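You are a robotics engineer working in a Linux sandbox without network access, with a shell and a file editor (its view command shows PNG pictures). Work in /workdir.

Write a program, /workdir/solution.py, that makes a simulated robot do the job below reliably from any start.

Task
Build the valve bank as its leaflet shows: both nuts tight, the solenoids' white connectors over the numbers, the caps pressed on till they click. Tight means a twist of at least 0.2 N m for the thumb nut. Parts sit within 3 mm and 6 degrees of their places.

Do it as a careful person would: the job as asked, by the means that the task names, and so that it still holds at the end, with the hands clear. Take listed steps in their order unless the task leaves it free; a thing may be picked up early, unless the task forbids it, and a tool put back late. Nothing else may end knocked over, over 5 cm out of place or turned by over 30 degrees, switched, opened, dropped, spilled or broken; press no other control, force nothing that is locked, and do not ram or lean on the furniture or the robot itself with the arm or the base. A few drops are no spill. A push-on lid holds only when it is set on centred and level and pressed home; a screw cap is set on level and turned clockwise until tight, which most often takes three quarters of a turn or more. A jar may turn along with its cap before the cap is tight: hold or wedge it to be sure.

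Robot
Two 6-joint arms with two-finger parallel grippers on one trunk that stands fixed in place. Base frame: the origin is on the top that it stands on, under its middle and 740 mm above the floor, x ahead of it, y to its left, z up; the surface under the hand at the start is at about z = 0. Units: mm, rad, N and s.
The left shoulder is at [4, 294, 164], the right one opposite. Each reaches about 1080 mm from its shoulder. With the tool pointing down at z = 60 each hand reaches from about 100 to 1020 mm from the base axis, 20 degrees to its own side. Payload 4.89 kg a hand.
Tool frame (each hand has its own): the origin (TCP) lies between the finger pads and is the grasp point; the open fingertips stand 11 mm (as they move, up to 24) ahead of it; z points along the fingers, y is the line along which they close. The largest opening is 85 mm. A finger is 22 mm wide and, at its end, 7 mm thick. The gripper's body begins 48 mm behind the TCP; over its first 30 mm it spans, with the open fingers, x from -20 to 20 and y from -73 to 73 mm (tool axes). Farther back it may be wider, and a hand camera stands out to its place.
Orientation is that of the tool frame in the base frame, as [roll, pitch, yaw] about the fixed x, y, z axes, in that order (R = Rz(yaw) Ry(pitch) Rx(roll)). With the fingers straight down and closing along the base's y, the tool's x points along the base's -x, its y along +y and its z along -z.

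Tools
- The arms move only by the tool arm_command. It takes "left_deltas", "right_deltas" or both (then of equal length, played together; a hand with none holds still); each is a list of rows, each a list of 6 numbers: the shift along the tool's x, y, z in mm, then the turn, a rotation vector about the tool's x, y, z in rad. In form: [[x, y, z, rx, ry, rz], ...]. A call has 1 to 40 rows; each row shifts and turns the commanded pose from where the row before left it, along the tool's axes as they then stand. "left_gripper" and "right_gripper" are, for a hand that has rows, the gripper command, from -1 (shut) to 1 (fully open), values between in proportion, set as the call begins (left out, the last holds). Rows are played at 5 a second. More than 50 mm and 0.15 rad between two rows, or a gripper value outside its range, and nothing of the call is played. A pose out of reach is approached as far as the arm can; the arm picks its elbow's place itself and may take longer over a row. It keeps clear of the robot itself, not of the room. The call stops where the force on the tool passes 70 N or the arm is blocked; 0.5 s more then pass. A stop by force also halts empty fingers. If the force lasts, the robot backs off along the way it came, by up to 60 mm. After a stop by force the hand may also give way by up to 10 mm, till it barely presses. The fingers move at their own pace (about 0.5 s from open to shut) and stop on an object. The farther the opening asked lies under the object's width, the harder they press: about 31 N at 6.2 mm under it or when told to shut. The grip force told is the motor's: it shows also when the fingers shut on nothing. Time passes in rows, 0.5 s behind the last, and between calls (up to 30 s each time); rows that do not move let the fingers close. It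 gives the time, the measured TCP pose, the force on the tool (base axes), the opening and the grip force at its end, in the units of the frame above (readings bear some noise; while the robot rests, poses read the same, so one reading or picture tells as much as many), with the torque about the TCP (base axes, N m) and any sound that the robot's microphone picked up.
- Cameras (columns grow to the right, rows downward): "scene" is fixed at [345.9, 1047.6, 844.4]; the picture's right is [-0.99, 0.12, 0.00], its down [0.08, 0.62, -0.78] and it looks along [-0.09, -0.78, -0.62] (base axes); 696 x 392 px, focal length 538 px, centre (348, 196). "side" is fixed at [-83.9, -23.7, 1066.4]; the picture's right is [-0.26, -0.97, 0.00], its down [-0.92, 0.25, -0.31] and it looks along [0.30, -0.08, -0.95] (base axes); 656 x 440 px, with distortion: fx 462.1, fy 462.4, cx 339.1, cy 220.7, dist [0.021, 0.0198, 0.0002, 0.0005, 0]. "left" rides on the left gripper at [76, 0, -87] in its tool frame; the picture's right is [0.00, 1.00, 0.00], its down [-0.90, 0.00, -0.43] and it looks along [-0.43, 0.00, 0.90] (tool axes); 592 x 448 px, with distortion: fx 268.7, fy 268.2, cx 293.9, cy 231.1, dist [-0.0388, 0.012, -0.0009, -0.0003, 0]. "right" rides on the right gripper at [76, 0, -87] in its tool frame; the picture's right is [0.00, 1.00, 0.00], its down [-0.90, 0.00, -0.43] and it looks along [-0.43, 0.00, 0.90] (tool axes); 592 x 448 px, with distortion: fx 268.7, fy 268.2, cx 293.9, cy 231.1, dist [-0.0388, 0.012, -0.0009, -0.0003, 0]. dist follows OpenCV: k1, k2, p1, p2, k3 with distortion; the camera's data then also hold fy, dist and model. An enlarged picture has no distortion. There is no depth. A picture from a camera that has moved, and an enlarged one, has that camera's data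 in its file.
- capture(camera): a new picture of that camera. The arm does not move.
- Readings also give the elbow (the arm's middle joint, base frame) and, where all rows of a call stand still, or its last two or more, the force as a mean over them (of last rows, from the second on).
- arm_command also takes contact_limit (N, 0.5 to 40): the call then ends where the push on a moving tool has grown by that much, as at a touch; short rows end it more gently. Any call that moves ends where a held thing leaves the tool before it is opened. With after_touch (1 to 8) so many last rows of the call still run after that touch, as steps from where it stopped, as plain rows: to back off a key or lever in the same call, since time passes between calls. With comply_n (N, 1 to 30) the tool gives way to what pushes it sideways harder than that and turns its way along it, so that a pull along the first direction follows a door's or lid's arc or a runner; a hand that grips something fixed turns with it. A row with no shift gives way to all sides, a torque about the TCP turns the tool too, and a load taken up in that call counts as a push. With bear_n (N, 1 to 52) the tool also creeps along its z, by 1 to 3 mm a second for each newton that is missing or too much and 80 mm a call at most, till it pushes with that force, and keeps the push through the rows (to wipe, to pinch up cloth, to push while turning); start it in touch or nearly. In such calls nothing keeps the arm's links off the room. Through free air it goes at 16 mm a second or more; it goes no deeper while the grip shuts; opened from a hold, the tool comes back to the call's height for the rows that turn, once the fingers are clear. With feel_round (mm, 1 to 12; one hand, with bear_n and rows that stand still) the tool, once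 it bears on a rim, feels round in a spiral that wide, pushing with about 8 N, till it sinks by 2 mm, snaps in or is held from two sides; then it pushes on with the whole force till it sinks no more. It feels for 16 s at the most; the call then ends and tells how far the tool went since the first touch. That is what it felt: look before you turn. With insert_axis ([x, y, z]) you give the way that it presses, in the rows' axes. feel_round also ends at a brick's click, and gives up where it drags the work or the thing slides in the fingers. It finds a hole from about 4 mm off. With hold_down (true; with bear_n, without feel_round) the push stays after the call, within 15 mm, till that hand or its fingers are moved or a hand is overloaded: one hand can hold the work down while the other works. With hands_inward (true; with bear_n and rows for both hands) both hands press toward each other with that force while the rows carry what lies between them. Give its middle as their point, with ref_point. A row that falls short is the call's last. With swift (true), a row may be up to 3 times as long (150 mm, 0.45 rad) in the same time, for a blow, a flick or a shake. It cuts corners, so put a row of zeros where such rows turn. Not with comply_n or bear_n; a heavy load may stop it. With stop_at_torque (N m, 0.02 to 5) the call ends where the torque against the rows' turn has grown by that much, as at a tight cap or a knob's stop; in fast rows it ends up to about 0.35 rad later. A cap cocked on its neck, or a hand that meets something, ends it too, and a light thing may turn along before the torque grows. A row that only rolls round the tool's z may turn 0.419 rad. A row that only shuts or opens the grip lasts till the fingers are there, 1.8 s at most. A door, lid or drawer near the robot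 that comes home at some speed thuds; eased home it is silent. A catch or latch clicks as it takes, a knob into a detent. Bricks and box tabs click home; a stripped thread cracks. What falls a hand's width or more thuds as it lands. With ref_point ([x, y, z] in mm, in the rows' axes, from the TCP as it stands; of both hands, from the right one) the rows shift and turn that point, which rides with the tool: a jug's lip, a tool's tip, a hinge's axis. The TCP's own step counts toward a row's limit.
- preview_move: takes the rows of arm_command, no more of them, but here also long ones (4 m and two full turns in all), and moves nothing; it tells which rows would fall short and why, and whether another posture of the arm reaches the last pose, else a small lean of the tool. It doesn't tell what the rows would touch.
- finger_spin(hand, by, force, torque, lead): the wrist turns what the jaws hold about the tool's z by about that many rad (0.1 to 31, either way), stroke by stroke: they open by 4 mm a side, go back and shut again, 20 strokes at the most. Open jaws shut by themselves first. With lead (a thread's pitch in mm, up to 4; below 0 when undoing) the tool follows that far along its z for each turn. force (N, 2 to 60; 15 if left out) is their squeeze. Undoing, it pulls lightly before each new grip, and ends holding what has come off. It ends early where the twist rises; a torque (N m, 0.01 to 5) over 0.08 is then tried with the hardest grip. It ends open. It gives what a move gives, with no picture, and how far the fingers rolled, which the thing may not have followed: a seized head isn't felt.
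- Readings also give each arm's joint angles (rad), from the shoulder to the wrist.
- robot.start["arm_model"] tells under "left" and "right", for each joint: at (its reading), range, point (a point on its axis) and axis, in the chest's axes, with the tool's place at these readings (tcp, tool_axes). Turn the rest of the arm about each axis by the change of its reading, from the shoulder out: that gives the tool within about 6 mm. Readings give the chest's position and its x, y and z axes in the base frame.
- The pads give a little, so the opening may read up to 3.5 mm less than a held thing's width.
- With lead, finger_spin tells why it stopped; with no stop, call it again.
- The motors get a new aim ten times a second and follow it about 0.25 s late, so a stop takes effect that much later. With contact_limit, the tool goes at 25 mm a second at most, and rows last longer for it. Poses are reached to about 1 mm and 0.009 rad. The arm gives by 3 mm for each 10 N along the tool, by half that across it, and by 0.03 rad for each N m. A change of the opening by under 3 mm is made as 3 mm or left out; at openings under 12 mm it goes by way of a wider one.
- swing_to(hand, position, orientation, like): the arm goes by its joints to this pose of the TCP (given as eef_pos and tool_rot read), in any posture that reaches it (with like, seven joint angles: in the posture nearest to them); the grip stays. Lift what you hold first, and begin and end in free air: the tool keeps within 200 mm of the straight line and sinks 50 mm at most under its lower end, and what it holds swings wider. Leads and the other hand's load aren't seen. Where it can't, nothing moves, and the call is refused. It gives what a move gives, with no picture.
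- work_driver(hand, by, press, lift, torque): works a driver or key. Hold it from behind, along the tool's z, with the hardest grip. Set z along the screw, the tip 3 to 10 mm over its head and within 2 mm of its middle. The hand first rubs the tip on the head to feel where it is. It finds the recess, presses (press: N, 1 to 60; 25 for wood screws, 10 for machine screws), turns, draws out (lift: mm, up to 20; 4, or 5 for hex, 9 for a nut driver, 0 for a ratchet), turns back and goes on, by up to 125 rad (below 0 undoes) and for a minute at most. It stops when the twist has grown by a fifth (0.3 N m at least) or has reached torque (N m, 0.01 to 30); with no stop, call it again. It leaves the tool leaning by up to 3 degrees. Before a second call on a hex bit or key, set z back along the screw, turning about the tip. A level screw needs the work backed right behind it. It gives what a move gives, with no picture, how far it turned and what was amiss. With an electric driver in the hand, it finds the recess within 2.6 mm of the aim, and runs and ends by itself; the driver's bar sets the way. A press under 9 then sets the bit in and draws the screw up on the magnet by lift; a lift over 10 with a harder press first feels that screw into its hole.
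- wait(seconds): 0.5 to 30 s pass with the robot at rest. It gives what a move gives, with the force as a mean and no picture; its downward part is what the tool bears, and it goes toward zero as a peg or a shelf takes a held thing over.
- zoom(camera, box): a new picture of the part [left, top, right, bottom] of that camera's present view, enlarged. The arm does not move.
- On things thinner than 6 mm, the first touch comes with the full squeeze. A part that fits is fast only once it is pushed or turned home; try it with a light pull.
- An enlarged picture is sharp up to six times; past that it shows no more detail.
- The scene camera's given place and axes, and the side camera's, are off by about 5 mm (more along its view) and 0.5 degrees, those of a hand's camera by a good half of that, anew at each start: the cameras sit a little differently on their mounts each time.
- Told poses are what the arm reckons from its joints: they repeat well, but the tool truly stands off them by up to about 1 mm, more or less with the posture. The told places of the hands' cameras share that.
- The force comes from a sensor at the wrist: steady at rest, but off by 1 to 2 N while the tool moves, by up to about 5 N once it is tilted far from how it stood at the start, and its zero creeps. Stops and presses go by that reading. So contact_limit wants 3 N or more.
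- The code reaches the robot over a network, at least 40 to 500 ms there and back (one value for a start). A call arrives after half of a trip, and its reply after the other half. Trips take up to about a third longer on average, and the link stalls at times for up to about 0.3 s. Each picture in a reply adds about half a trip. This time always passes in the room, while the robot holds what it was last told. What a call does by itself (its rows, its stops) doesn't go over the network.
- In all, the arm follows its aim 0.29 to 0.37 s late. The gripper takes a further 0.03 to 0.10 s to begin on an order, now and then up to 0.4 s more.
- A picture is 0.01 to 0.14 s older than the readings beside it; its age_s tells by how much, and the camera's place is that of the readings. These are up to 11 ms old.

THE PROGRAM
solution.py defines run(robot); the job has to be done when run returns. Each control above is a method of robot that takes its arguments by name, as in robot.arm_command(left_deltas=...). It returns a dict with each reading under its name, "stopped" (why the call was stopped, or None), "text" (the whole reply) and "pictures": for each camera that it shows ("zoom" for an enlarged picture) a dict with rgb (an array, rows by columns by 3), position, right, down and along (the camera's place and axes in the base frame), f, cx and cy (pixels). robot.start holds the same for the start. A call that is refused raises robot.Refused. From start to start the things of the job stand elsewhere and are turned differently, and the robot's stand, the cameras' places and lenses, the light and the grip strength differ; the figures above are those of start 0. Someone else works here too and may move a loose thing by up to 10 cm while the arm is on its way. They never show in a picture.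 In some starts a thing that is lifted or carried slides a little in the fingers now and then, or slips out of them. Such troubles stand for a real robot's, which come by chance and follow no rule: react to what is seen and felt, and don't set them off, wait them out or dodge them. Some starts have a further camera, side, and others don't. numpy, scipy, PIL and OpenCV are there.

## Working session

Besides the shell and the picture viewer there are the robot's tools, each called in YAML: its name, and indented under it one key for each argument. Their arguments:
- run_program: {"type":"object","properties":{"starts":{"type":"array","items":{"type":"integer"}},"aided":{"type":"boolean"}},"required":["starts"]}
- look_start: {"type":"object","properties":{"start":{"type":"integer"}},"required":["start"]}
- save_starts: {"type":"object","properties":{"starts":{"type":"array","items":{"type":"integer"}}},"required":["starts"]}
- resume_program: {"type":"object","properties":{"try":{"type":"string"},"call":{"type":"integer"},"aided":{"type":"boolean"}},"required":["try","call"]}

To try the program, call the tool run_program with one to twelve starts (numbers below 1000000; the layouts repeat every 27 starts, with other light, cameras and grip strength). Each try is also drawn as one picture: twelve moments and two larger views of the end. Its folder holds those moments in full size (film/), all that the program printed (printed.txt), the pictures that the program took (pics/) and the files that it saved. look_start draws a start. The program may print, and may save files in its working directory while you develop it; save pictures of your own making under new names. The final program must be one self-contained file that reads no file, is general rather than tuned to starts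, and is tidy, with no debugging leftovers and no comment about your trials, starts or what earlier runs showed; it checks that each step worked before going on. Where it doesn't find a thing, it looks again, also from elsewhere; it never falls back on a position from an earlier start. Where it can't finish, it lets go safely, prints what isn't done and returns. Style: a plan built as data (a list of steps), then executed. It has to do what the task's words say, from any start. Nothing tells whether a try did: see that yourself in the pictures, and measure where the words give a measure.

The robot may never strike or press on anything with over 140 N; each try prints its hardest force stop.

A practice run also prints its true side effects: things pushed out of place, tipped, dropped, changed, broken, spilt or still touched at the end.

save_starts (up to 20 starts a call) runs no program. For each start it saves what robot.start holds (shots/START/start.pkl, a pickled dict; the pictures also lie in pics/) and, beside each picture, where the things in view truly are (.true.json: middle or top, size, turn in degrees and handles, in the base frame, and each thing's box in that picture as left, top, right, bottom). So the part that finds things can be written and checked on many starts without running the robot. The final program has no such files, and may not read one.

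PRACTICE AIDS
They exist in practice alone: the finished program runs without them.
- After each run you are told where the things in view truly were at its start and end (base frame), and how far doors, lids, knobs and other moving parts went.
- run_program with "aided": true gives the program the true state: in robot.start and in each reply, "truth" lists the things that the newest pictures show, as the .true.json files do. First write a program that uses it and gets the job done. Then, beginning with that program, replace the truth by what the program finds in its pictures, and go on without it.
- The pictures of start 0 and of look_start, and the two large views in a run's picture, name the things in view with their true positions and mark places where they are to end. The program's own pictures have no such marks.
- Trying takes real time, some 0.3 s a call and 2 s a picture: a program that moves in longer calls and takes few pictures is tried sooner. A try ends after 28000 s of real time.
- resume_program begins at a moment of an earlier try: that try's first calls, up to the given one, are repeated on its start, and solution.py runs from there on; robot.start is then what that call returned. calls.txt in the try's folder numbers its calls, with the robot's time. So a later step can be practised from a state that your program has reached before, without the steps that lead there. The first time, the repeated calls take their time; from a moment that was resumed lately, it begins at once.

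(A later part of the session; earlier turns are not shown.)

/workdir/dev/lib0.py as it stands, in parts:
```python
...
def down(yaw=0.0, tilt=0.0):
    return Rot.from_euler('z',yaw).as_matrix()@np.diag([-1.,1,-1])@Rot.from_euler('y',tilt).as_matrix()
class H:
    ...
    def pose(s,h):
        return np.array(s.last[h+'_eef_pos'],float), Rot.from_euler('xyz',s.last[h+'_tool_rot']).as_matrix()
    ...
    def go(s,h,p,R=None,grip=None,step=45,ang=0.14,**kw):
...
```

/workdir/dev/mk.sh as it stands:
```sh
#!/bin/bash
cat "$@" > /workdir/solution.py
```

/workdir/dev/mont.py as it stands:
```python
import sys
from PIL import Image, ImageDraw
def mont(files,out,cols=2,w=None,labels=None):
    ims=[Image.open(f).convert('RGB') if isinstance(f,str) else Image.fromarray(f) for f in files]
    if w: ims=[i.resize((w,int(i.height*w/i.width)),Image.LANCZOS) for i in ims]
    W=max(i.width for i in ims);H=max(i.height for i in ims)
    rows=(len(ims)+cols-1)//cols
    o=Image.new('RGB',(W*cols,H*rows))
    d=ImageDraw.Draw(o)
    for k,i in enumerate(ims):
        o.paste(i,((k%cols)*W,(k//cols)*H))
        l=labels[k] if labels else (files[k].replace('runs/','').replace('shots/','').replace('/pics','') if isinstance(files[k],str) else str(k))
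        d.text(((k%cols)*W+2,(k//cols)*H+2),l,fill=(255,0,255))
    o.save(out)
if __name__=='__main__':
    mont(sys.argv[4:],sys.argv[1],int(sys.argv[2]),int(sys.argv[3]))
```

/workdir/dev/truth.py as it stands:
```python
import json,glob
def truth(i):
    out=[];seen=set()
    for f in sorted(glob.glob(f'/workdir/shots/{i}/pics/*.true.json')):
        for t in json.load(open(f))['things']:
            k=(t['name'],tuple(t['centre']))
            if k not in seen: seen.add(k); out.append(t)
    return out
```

```bash
cd /workdir; head -c 2500 runs/004_start0/printed.txt; P=runs/004_start0/pics; ls $P; python3 dev/mont.py tmp/a.png 3 0 $(ls $P/*.png | grep -v 000_)
```

```text
/workdir/runs/004_start0 True 2
go left [300 200 340] -> [300.2 200.3 339.2] rot err [ 0.002 -0.002 -0.002] F [0.2, 0.0, -0.2] w 85.2 stop None t 2.3 real 3.3 []
t: 2.3
left_eef_pos: [300.2, 200.3, 339.2]
left_tool_rot: [-3.14, 0.002, -3.14]
left_wrist_force: [0.2, 0.0, -0.2]
left_ft_torque: [0.02, 0.02, -0.01]
left_width: 85.2
left_grip_force: 0.1
left_joint angles: [0.316, -0.473, 0.0, 1.944, 1.473, 1.571, 0.318]
left_elbow: [-125.8, 474.0, 541.9]
right_eef_pos: [403.3, -390.2, 353.0]
right_tool_rot: [3.142, 0.0, 3.141]
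right_wrist_force: [-0.3, -0.2, 0.4]
right_ft_torque: [0.03, -0.05, 0.01]
right_width: 85.2
right_grip_force: 0.2
right_joint angles: [-0.312, -0.417, 0.0, 1.88, 1.463, 1.571, -0.314]
right_elbow: [-101.9, -360.0, 551.9]
left joints allow a turn about the tool's z of: [3.316, -2.618]
chest position: [-0.1, -0.1, 164.1]
chest axes: [[1.0, 0.0001, 0.0], [-0.0001, 1.0, 0.0], [0.0, 0.0, 1.0]]
dict_keys(['stopped', 'text', 't', 'left_eef_pos', 'left_tool_rot', 'left_wrist_force', 'left_ft_torque', 'left_width', 'left_grip_force', 'left_joint angles', 'left_elbow', 'right_eef_pos', 'right_tool_rot', 'right_wrist_force', 'right_ft_torque', 'right_width', 'right_grip_force', 'right_joint angles', 'right_elbow', "left joints allow a turn about the tool's z of", 'chest position', 'chest axes', 'pictures'])
go left [260 -20 250] -> [258.9 -20.7 250.6] rot err [-0.006  0.    -0.   ] F [0.3, 0.1, -0.6] w 85.2 stop None t 4.3 real 3.0 []
1.8801405429840088 taken dict_keys(['stopped', 'text', 'taken', 'pictures'])
1.738135814666748 1.91 times; it has an f, cx and cy of its own dict_keys(['stopped', 'text', '1.91 times; it has an f, cx and cy of its own', 'pictures'])
go left [200   0 250] -> [200.7   0.6 248.9] rot err [0.002 0.003 0.005] F [0.6, 0.5, -0.2] w 85.2 stop None t 8.3 real 4.9 []
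go left [200   0 250] -> [202.    1.8 249.8] rot err [-0.005 -0.002  0.698] F [0.0, 0.1, -0.6] w 85.2 stop None t 10.5 real 3.0 []
{'stopped': None, 'text': 'left hand would fall short: row 1, 2, 3, 4, 5, 6, 7 (row 1: joint 6 at its end (1 is at the shoulder); short by 42.0 mm and 0.105 rad; no clear posture reaches the last pose from here)', 'left hand would fall short': 'row 1, 2, 3, 4, 5, 6, 7 (row 1: joint 6 at its end (1 is at the shoulder); short by 42.0 mm and 0.105 rad; no clear posture reaches the last pose from here)', 'pictures': {}}
{'stopped': None, 'text': 'right hand would fall short: row 10, 11, 12, 13, 14, 15, 16, 17, 18, 19 (row 10: the arm would m000_left.json
000_left.png
000_right.json
000_right.png
000_scene.json
000_scene.png
000_side.json
000_side.png
003_left.json
003_left.png
004_zoom.json
004_zoom.png
007_left.json
007_left.png
009_left.json
009_left.png
013_scene.json
013_scene.png
014_side.json
014_side.png
```

View /workdir/tmp/a.png

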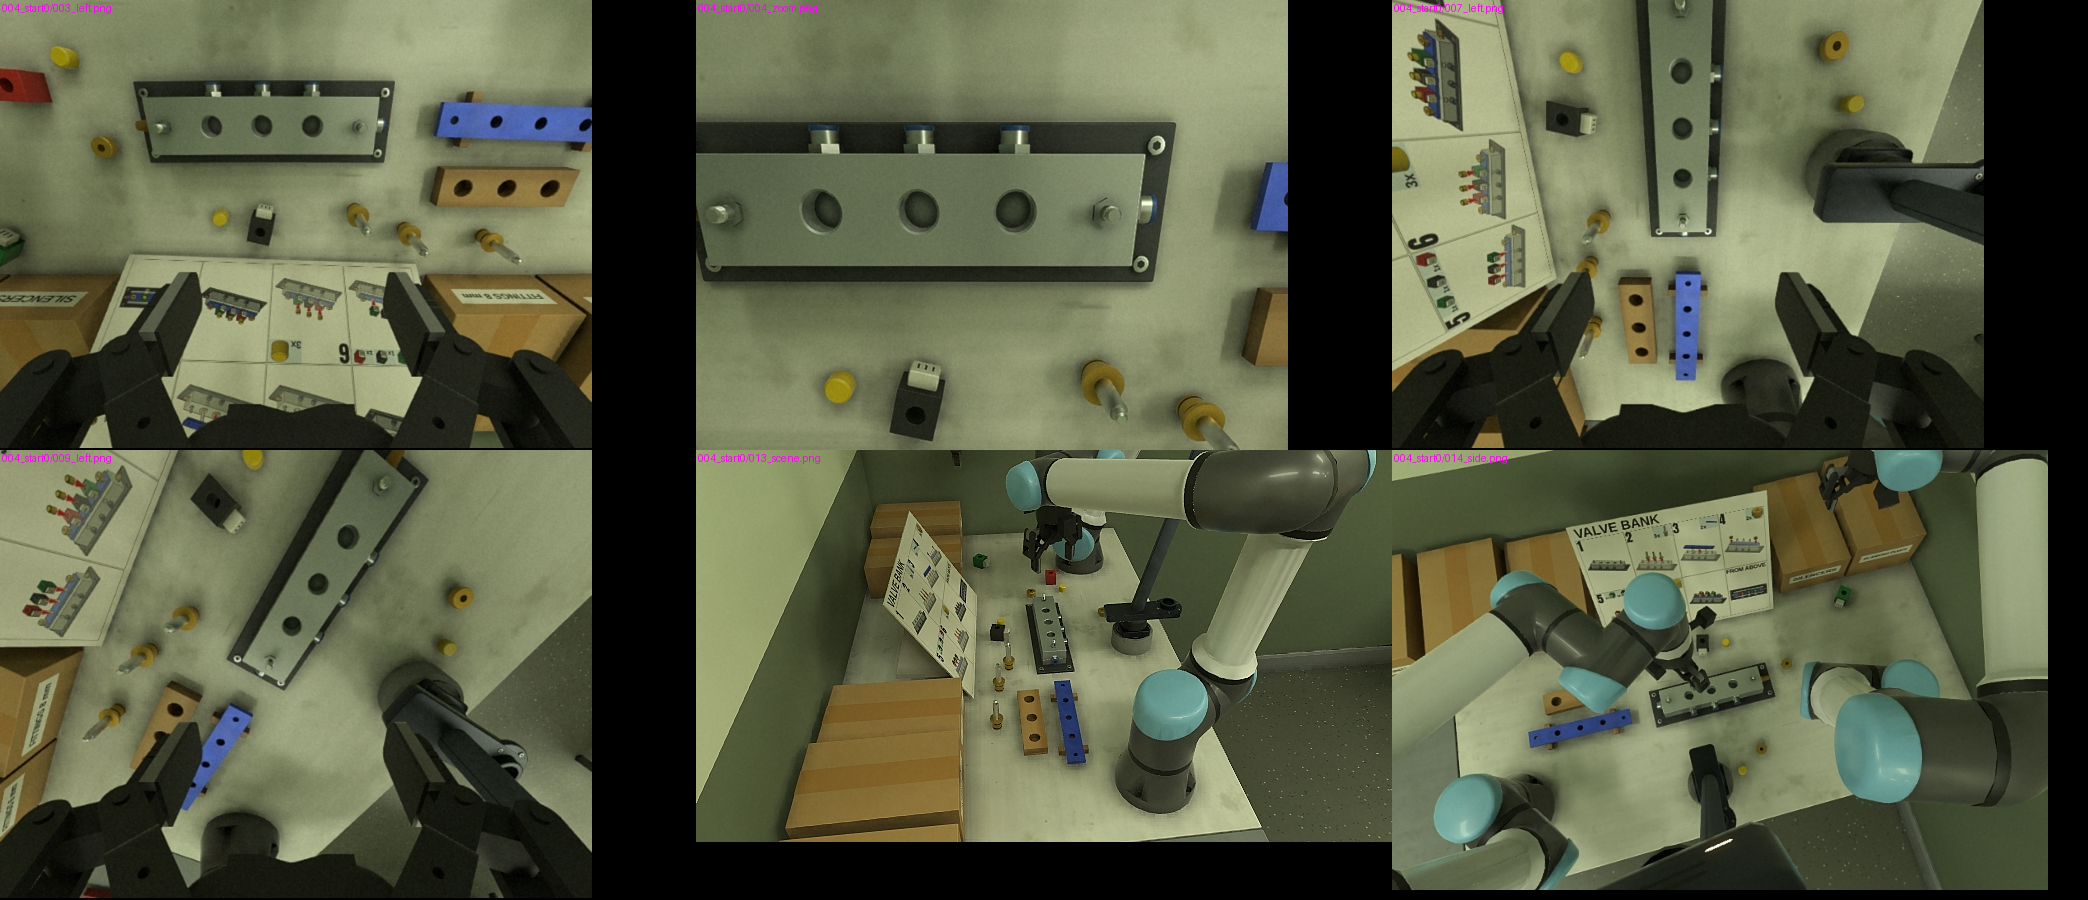

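```bash
cd /workdir; cat > tmp/e.py <<'EOF'
def look(h,hand,target,dist,yaw,elev):
    # camera optical axis elevation elev (rad below horizontal)
    tilt=(np.pi/2-elev)-np.arcsin(0.43)
    R=down(yaw,-tilt)
    along=R@np.array([-0.43,0,0.903])
    cam=np.array(target,float)-dist*along
    p=cam-R@np.array([76,0,-87.])
    print('along',along)
    return h.go(hand,p,R)
def run(robot):
    h=H(robot)
    h.go('left',[300,200,340],down())
    h.go('left',[280,60,200],down())
    look(h,'right',[280,60,280],380,np.pi/2,0.1)
    robot.zoom(camera='right',box=[146,50,446,350])
    h.go('left',[280,60,200],down(np.pi/2))
    robot.zoom(camera='right',box=[146,50,446,350])
    h.go('left',[280,60,200],down(np.pi/2),grip=-0.2)
    h.go('left',[280,60,200],down(np.pi/2))
    robot.zoom(camera='right',box=[146,50,446,350])
    h.go('left',[280,60,200],down(np.pi/2),grip=-1)
    h.go('left',[280,60,200],down(np.pi/2))
    robot.zoom(camera='right',box=[146,50,446,350])
    robot.capture(camera='right')
    h.go('left',[380,350,350],down(0))
    look(h,'right',[0,0,150],330,np.pi*0.68,0.3)
    robot.capture(camera='right')
    h.go('right',[330,-330,300],down(0))
    # parts close up
    look(h,'left',[312,61,40],230,-np.pi/2,0.55)
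    robot.zoom(camera='left',box=[220,140,370,290])
    robot.capture(camera='left')
    h.go('left',[380,350,350],down(0))
    look(h,'right',[228,-246,9],230,np.pi/2,0.6)
    robot.zoom(camera='right',box=[240,170,350,270])
    robot.capture(camera='right')
    look(h,'right',[322,-100,9],230,np.pi/2*0.8,0.6)
    robot.zoom(camera='right',box=[220,140,370,290])
    robot.capture(camera='right')
EOF
dev/mk.sh dev/lib0.py tmp/e.py; python3 - <<'EOF'
import sys; sys.path.insert(0,'dev')
from lib0 import *
for e in (0.1,0.6,1.57):
    tilt=(np.pi/2-e)-np.arcsin(0.43)
    R=down(np.pi/2,-tilt); print(R@np.array([-0.43,0,0.903]), R[:,2])
EOF
```

```text
[ 2.20967807e-16  9.95150533e-01 -9.99220503e-02] [ 1.89934764e-16  8.55390134e-01 -5.17984284e-01]
[ 1.83280407e-16  8.25421572e-01 -5.64790429e-01] [ 1.11542014e-16  5.02340571e-01 -8.64669850e-01]
[ 1.60509684e-19  7.22871355e-04 -1.00015423e+00] [-9.53195116e-17 -4.29280917e-01 -9.03171022e-01]
```

run_program:
  starts: [0]

```text
start 0: the program ran to its end; ended at 42 s after 27 calls; force stops 0; side effects: none; picture: runs/005_start0/film.png
truly, at the start (base frame, mm): valve cartridge middle [312.0, 61.0, 39.0], turned -15.0 degrees; valve cartridge middle [350.0, 248.0, 39.0], turned -160.0 degrees; valve cartridge middle [339.0, 133.0, 39.0], turned 61.0 degrees; clamp bar middle [200.0, 259.0, 18.0], turned -91.0 degrees; red solenoid middle [163.0, -322.0, 16.0], turned -3.0 degrees; black solenoid middle [326.0, -61.0, 16.0], turned -104.0 degrees; green solenoid middle [361.0, -431.0, 16.0], turned -128.0 degrees; thumb nut middle [47.0, -130.0, 9.0], turned -53.0 degrees; thumb nut middle [228.0, -246.0, 9.0], turned -14.0 degrees; solenoid cap middle [137.0, -264.0, 8.0], turned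 153.0 degrees; solenoid cap middle [322.0, -118.0, 8.0], turned -91.0 degrees; solenoid cap middle [13.0, -76.0, 8.0], turned -72.0 degrees; valve bank leaflet middle [485.0, -53.0, 133.0], turned -92.0 degrees; stock carton middle [549.0, -370.0, 50.0], turned -89.0 degrees; stock carton middle [549.0, -550.0, 65.0], turned -90.0 degrees; stock carton middle [549.0, 264.0, 45.0], turned -91.0 degrees
truly, at the end (base frame, mm): valve cartridge middle [312.0, 61.0, 39.0], turned -15.0 degrees; valve cartridge middle [350.0, 248.0, 39.0], turned -160.0 degrees; valve cartridge middle [339.0, 133.0, 39.0], turned 61.0 degrees; clamp bar middle [200.0, 259.0, 18.0], turned -91.0 degrees; red solenoid middle [163.0, -322.0, 16.0], turned -3.0 degrees; black solenoid middle [326.0, -61.0, 16.0], turned -104.0 degrees; green solenoid middle [361.0, -431.0, 16.0], turned -128.0 degrees; thumb nut middle [47.0, -130.0, 9.0], turned -53.0 degrees; thumb nut middle [228.0, -246.0, 9.0], turned -14.0 degrees; solenoid cap middle [137.0, -264.0, 8.0], turned 153.0 degrees; solenoid cap middle [322.0, -118.0, 8.0], turned -91.0 degrees; solenoid cap middle [13.0, -76.0, 8.0], turned -72.0 degrees; valve bank leaflet middle [485.0, -53.0, 133.0], turned -92.0 degrees; stock carton middle [549.0, -370.0, 50.0], turned -89.0 degrees; stock carton middle [549.0, 444.0, 60.0], turned -89.0 degrees; stock carton middle [549.0, 264.0, 45.0], turned -91.0 degrees
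go left [300 200 340] -> [299.9 199.8 340.1] rot err [-0.     0.    -0.002] F [0.2, -0.2, -0.5] w 85.2 stop None t 3.0 real 4.8 []
go left [280  60 200] -> [280.7  59.8 200.4] rot err [-0.006  0.    -0.002] F [0.1, 0.0, -0.5] w 85.2 stop None t 4.8 real 2.9 []
along [ 2.20967807e-16  9.95150533e-01 -9.99220503e-02]
go right [ 280.  -204.4  337.9] -> [ 279.5 -204.6  338.2] rot err [ 0.002  0.    -0.003] F [-0.1, -0.9, 0.3] w 85.2 stop None t 8.3 real 5.5 []
go left [280  60 200] -> [278.9  60.1 199.8] rot err [-0.002 -0.     0.005] F [0.4, -0.2, -0.2] w 85.2 stop None t 12.7 real 6.6 []
go left [280  60 200] -> [280.7  59.7 199.8] rot err [-0.002  0.    -0.004] F [0.0, -0.2, -0.4] w 34.0 stop None t 14.7 real 2.4 []
go left [280  60 200] -> [279.6  60.1 200.9] rot err [0.007 0.    0.005] F [0.1, -0.2, -0.3] w 34.0 stop None t 15.7 real 2.3 []
go left [280  60 200] -> [279.7  60.  199.8] rot err [-0.002  0.    -0.004] F [0.2, 0.0, -0.4] w 0.0 stop None t 17.8 real 2.9 []
go left [280  60 200] -> [279.7  60.  199.8] rot err [-0.002  0.    -0.004] F [0.2, 0.0, -0.5] w 0.0 stop None t 18.8 real 1.9 []
go left [380 350 350] -> [381.3 349.5 350. ] rot err [ 0.004 -0.005  0.007] F [0.3, -0.8, -0.8] w 0.0 stop None t 22.8 real 6.6 []
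along [-0.51196232  0.80672353 -0.29563615]
go right [ 107.1 -168.7  244.5] -> [ 116.7 -171.   249.5] rot err [ 0.024 -0.008  0.019] F [-1.0, -0.8, 0.2] w 85.2 stop None t 24.7 real 4.2 []
go right [ 330 -330  300] -> [ 330.6 -330.5  299.3] rot err [-0.002  0.002  0.001] F [-1.0, 0.6, 0.9] w 85.2 stop None t 29.1 real 7.6 []
along [ 1.89319175e-16 -8.52617766e-01 -5.22830704e-01]
go left [312.  146.  128.7] -> [311.  147.1 128.9] rot err [ 0.003  0.002 -0.   ] F [1.4, 0.2, -0.8] w 0.0 stop None t 32.5 real 6.8 []
go left [380 350 350] -> [380.4 350.6 349. ] rot err [0.001 0.    0.   ] F [-0.3, -0.2, -0.5] w 0.0 stop None t 36.5 real 6.2 []
along [ 1.83280407e-16  8.25421572e-01 -5.64790429e-01]
go right [ 228.  -326.4  101.9] -> [ 273.1 -327.8  189.4] rot err [0.183 0.182 0.68 ] F [-0.2, -0.5, 0.6] w 85.2 stop None t 38.7 real 4.8 []
along [ 0.25506929  0.78502256 -0.56479043]
go right [ 297.1 -176.5  101.9] -> [ 297.  -177.   102.4] rot err [-0.002  0.004  0.   ] F [-0.5, -0.5, 0.9] w 85.2 stop None t 41.1 real 3.1 []
```

```bash
cd /workdir; P=runs/005_start0/pics; ls $P/*.png | grep -v 000_; python3 dev/mont.py tmp/a.png 3 0 $(ls $P/*.png | grep -v 000_ | head -6);  python3 dev/mont.py tmp/b.png 3 0 $(ls $P/*.png | grep -v 000_ | tail -6)
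```

```text
runs/005_start0/pics/005_zoom.png
runs/005_start0/pics/007_zoom.png
runs/005_start0/pics/011_zoom.png
runs/005_start0/pics/014_zoom.png
runs/005_start0/pics/015_right.png
runs/005_start0/pics/019_right.png
runs/005_start0/pics/023_zoom.png
runs/005_start0/pics/024_left.png
runs/005_start0/pics/028_zoom.png
runs/005_start0/pics/029_right.png
runs/005_start0/pics/031_zoom.png
runs/005_start0/pics/032_right.png
```

View /workdir/tmp/a.png

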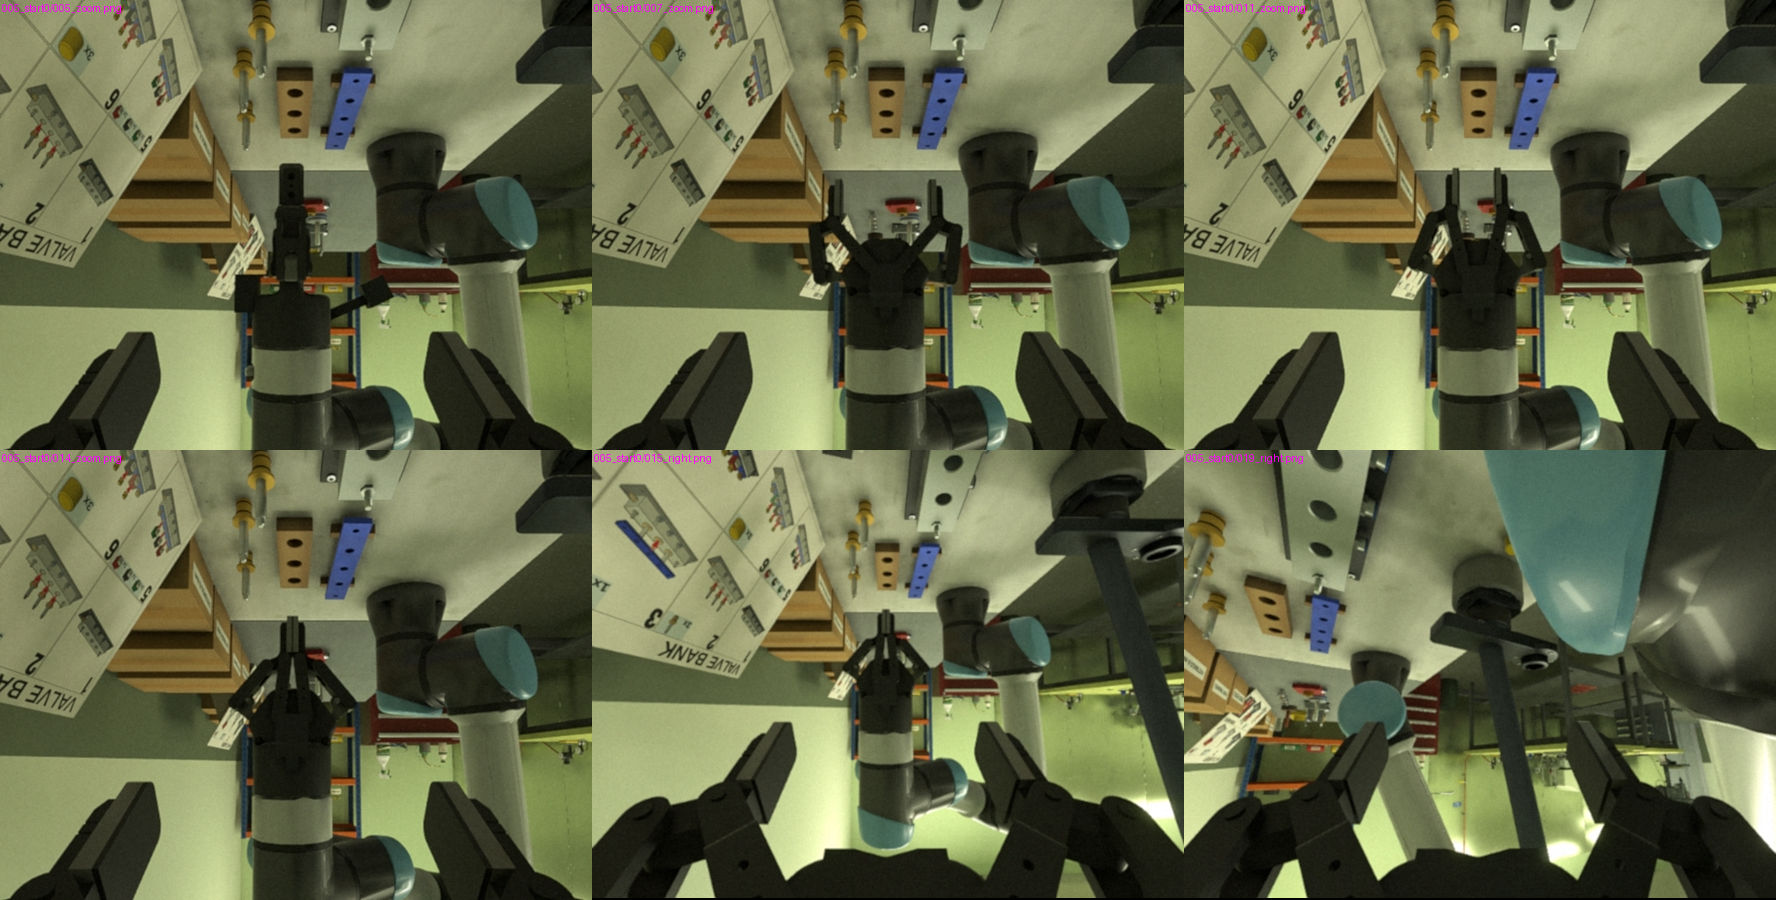

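View /workdir/tmp/b.png

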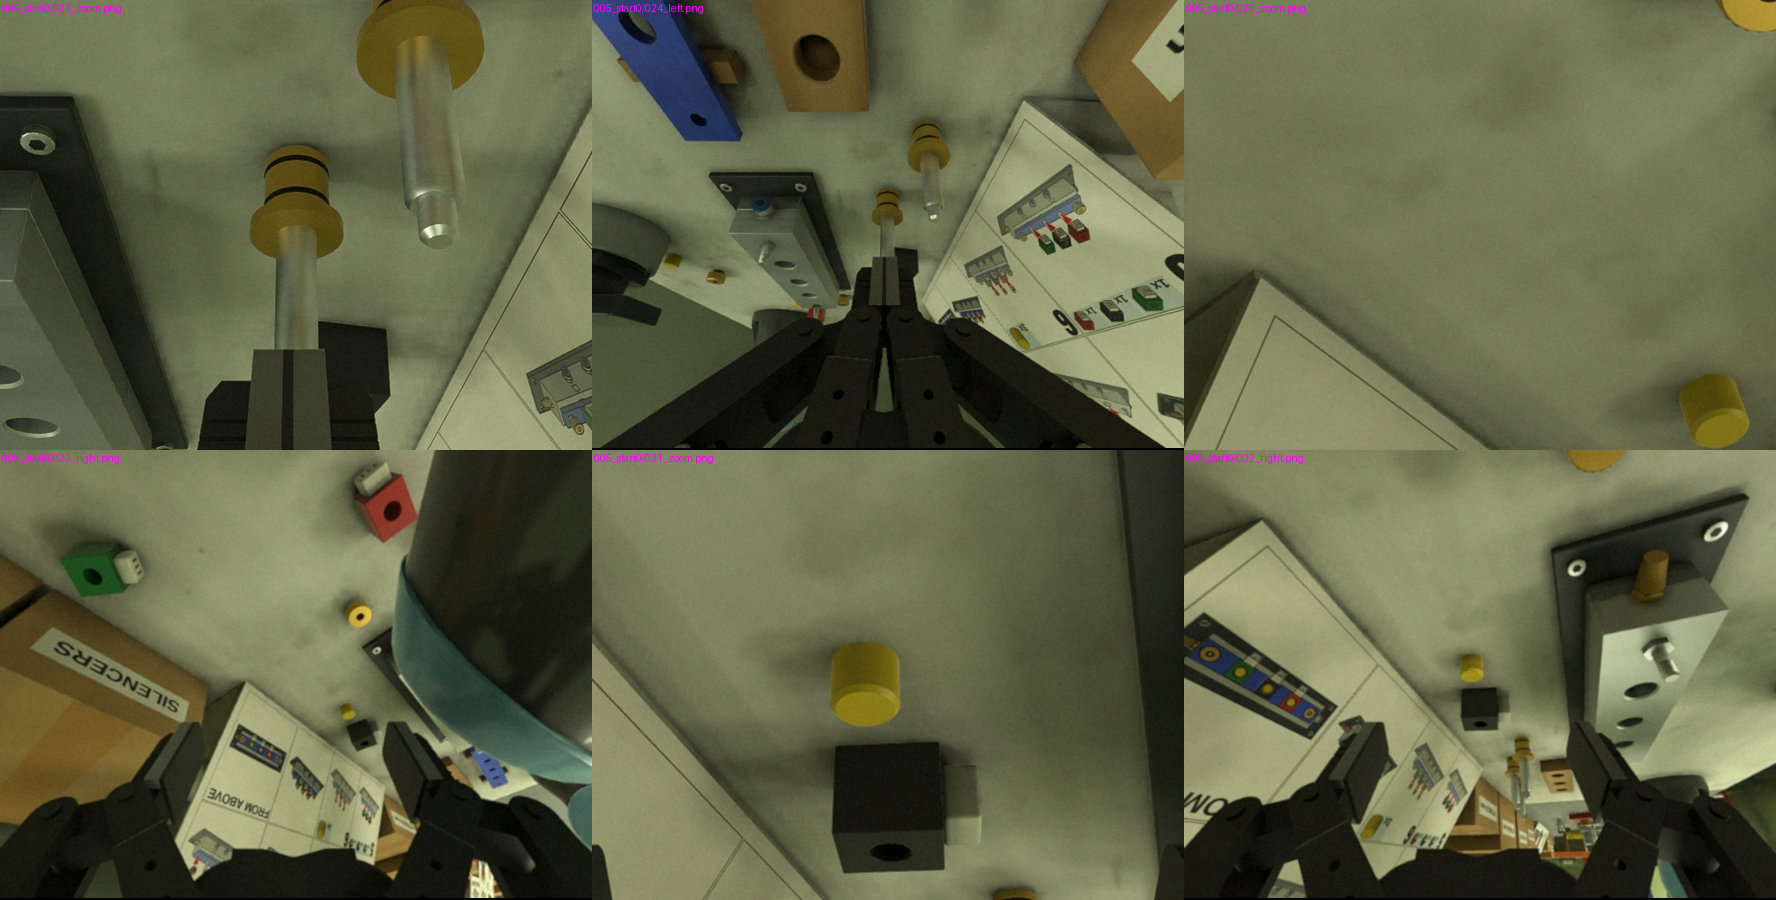

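```bash
cd /workdir; cat > dev/cam.py <<'EOF'
import json,numpy as np,cv2
from PIL import Image
def load(path):
    c=json.load(open(path[:-4]+'.json')); c['rgb']=np.array(Image.open(path).convert('RGB')); return c
def proj(c,P):
    P=np.asarray(P,float); M=np.array([c['right'],c['down'],c['along']],float)
    q=(P-np.array(c['position']))@M.T
    x=q[...,0]/q[...,2]; y=q[...,1]/q[...,2]
    if 'dist' in c:
        k1,k2,p1,p2,k3=c['dist']; r2=x*x+y*y; k=1+r2*(k1+r2*(k2+r2*k3))
        x,y=x*k+2*p1*x*y+p2*(r2+2*x*x), y*k+p1*(r2+2*y*y)+2*p2*x*y
    return np.stack([c['f']*x+c['cx'],c.get('fy',c['f'])*y+c['cy']],-1)
def rect(c,o,u,v,ur,vr,s=3,grid=10,gain=1.0):
    a=np.arange(ur[0],ur[1],1/s); b=np.arange(vr[1],vr[0],-1/s)
    A,B=np.meshgrid(a,b); P=np.array(o,float)+A[...,None]*np.array(u,float)+B[...,None]*np.array(v,float)
    uv=proj(c,P).astype(np.float32)-0.5
    im=cv2.remap(c['rgb'],uv[...,0],uv[...,1],cv2.INTER_CUBIC)
    if gain!=1: im=(255*(im/255.)**(1/gain)).astype(np.uint8)
    if grid:
        ov=im.copy()
        for x in range(int(np.ceil(ur[0]/grid))*grid,ur[1],grid):
            X=int(round((x-ur[0])*s)); cv2.line(ov,(X,0),(X,im.shape[0]),(255,0,0),1)
        for y in range(int(np.ceil(vr[0]/grid))*grid,vr[1],grid):
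            Y=int(round((vr[1]-y)*s)); cv2.line(ov,(0,Y),(im.shape[1],Y),(255,0,0),1)
        im=cv2.addWeighted(im,.75,ov,.25,0)
        for x in range(int(np.ceil(ur[0]/grid/2))*grid*2,ur[1],grid*2):
            cv2.putText(im,str(x),(int((x-ur[0])*s)-8,12),0,.35,(255,255,0))
        for y in range(int(np.ceil(vr[0]/grid/2))*grid*2,vr[1],grid*2):
            cv2.putText(im,str(y),(0,int((vr[1]-y)*s)+3),0,.35,(255,255,0))
    return im
EOF
python3 - <<'EOF'
import sys; sys.path.insert(0,'dev')
from cam import *; from mont import mont
P='runs/005_start0/pics/'
ims=[rect(load(P+f'{n}_zoom.png'),[280,60,200],[1,0,0],[0,0,1],(-110,90),(-35,190),3,10,1.8) for n in('005','007','011','014')]
mont(ims,'tmp/a.png',2)
ims=[rect(load(P+'015_right.png'),[0,0,0],[1,0,0],[0,0,1],(-160,100),(-10,360),2,20,1.8),
 rect(load(P+'023_zoom.png'),[312,61,0],[1,0,0],[0,0,1],(-30,30),(-10,80),8,5,1.3),
 rect(load(P+'023_zoom.png'),[339,133,0],[1,0,0],[0,0,1],(-30,30),(0,90),8,5,1.3)]
mont(ims,'tmp/b.png',3)
EOF
```

```text
(no output)
```

View /workdir/tmp/a.png

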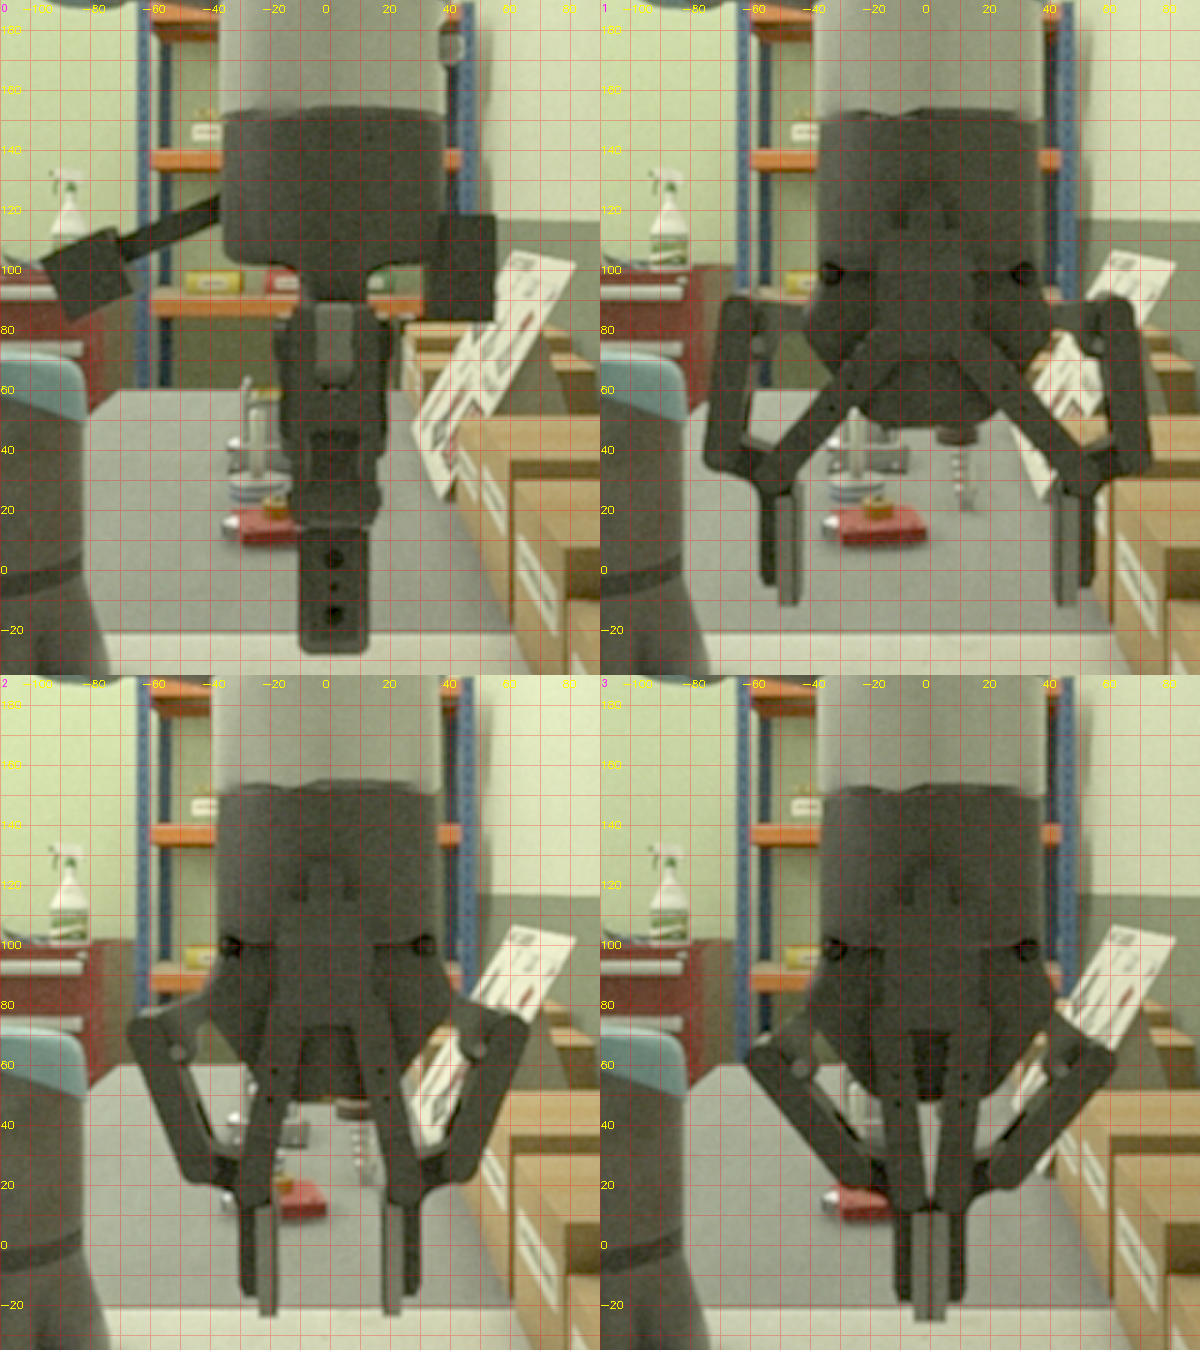

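View /workdir/tmp/b.png

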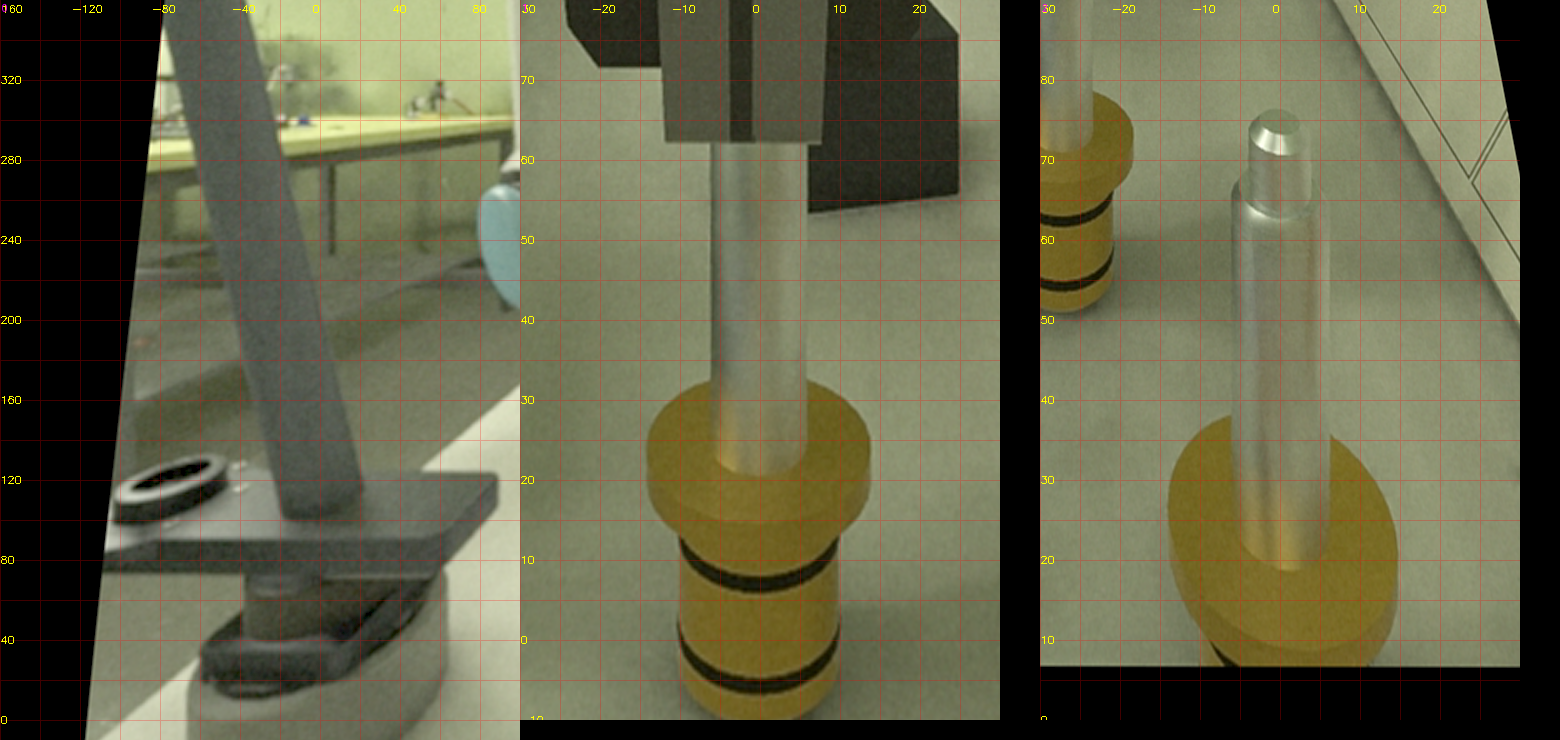

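```bash
cd /workdir
cat > dev/kin0.py <<'EOF'
SIDE={'left':1,'right':-1}
Z=np.array([0,0,1.])
def frames(hand,q):
    s=SIDE[hand]; q=np.asarray(q,float)
    a=-s*q[0]; u=np.array([np.cos(a),np.sin(a),0]); n=np.array([-np.sin(a),np.cos(a),0]); inn=-s*n
    B=np.array([60,420*s,164.])
    S=B+138*inn
    E0=S+425*(np.sin(q[1])*u+np.cos(q[1])*Z); E=E0-131*inn
    F=E+392*(np.sin(q[1]+q[2])*u+np.cos(q[1]+q[2])*Z); G=F+127*inn
    ph=q[1]+q[2]-q[3]; e=u*np.cos(ph)-Z*np.sin(ph); m=Z*np.cos(ph)+u*np.sin(ph)
    W=G+100*e; tz=-m*np.sin(q[4])+inn*np.cos(q[4])
    x0=-e; y0=np.cross(tz,x0); t=-s*q[5]
    tx=x0*np.cos(t)+y0*np.sin(t)
    R=np.stack([tx,np.cross(tz,tx),tz],1)
    return dict(B=B,S=S,E0=E0,E=E,F=F,G=G,W=W,p=W+242*tz,R=R,inn=inn,e=e)
def ik(hand,p,R,flip=False):
    s=SIDE[hand]; tz=R[:,2]; W=np.asarray(p,float)-242*tz; d=W[:2]-[60,420*s]; D=np.hypot(*d)
    if D<135: return None
    a=np.arctan2(d[1],d[0])+s*np.arcsin(134/D); r=np.sqrt(D*D-134**2)
    u=np.array([np.cos(a),np.sin(a),0]); inn=-s*np.array([-np.sin(a),np.cos(a),0])
    q5=np.arccos(np.clip(inn@tz,-1,1))*(-1 if flip else 1)
    m=-(tz-inn*np.cos(q5))/np.sin(q5); ph=np.arctan2(m@u,m[2])
    X=r-100*np.cos(ph); Y=W[2]-164+100*np.sin(ph)
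    c=(X*X+Y*Y-425**2-392**2)/(2*425*392)
    if abs(c)>1: return None
    q3=np.arccos(c); q1=np.arctan2(X,Y)-np.arctan2(392*np.sin(q3),425+392*c)
    q4=(q1+q3-ph+1.3)%(2*np.pi)-1.3
    x0=-(u*np.cos(ph)-Z*np.sin(ph)); y0=np.cross(tz,x0)
    q6=-s*np.arctan2(R[:,0]@y0,R[:,0]@x0)
    return np.array([(-s*a+np.pi)%(2*np.pi)-np.pi,q1,q3,q4,q5,q6])
EOF
cat > tmp/e.py <<'EOF'
import pickle
def run(robot):
    h=H(robot)
    h.go('left',[330,300,340],down())
    def step(d,n=1):
        p0,R0=h.pose('left')
        t=time.time()
        h.last=robot.arm_command(left_deltas=[d]*n)
        p1,R1=h.pose('left')
        print(d,n,'->',np.round(R0.T@(p1-p0),1),np.round(Rot.from_matrix(R0.T@R1).as_rotvec(),3),p1,h.last['t'],'%.1f'%(time.time()-t))
    for d in [[0]*6]*2+[[0.3,0,0,0,0,0]]*6+[[0,0.5,0,0,0,0]]*4+[[0,0,1,0,0,0]]*4+[[0,0,0,0,0,0.003]]*6+[[10,0,0,0,0,0],[-10,0,0,0,0,0]]*3+[[0]*6]:
        step(d)
    step([0]*6,4)
    fr=frames('left',np.delete(h.last['left_joint angles'],2)); print(fr['p'],h.pose('left')[0],np.round(fr['R'].T@h.pose('left')[1],3), ik('left',*h.pose('left')),h.last['left_joint angles'])
    # park left
    q=np.array([-1.4,-0.5,1.6,1.1,1.571,0]); fr=frames('left',q)
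    r=robot.swing_to(hand='left',position=fr['p'].tolist(),orientation=Rot.from_matrix(fr['R']).as_euler('xyz').tolist(),like=np.insert(q,2,0).tolist())
    h.last=r
    print(r['text'])
    h.go('right',[330,-250,340],down())
    rng=np.random.default_rng(0); out=[]
    t=time.time()
    for i in range(500):
        k=i%3
        if k==0:
            a=rng.uniform(-1,2); d=rng.uniform(120,300); xy=np.array([60,-420])+d*np.array([np.cos(a),np.sin(a)])
        elif k==1:
            xy=np.array([rng.uniform(-20,160),rng.uniform(-200,200)])
        else:
            xy=np.array([rng.uniform(0,260),rng.uniform(150,480)])
        az=np.arctan2(xy[1]+420,xy[0]-60)
        R=down(az+rng.uniform(-2.6,2.6))
        p1=np.array([*xy,340]); p2=np.array([*xy,20])
        rows=h.rows('right',p1,R,500,1.0); n0=len(rows)
        rows+=h.rows('right',p2,R,10,1.0,frm=(p1,R))
        r=robot.preview_move(right_deltas=rows)
        out.append((h.pose('right'),rows,n0,r['text']))
        if time.time()-t>200: break
    print(len(out),time.time()-t)
    pickle.dump((out,h.last),open('prev.pkl','wb'))
EOF
dev/mk.sh dev/lib0.py dev/kin0.py tmp/e.py
```

```text
(no output)
```

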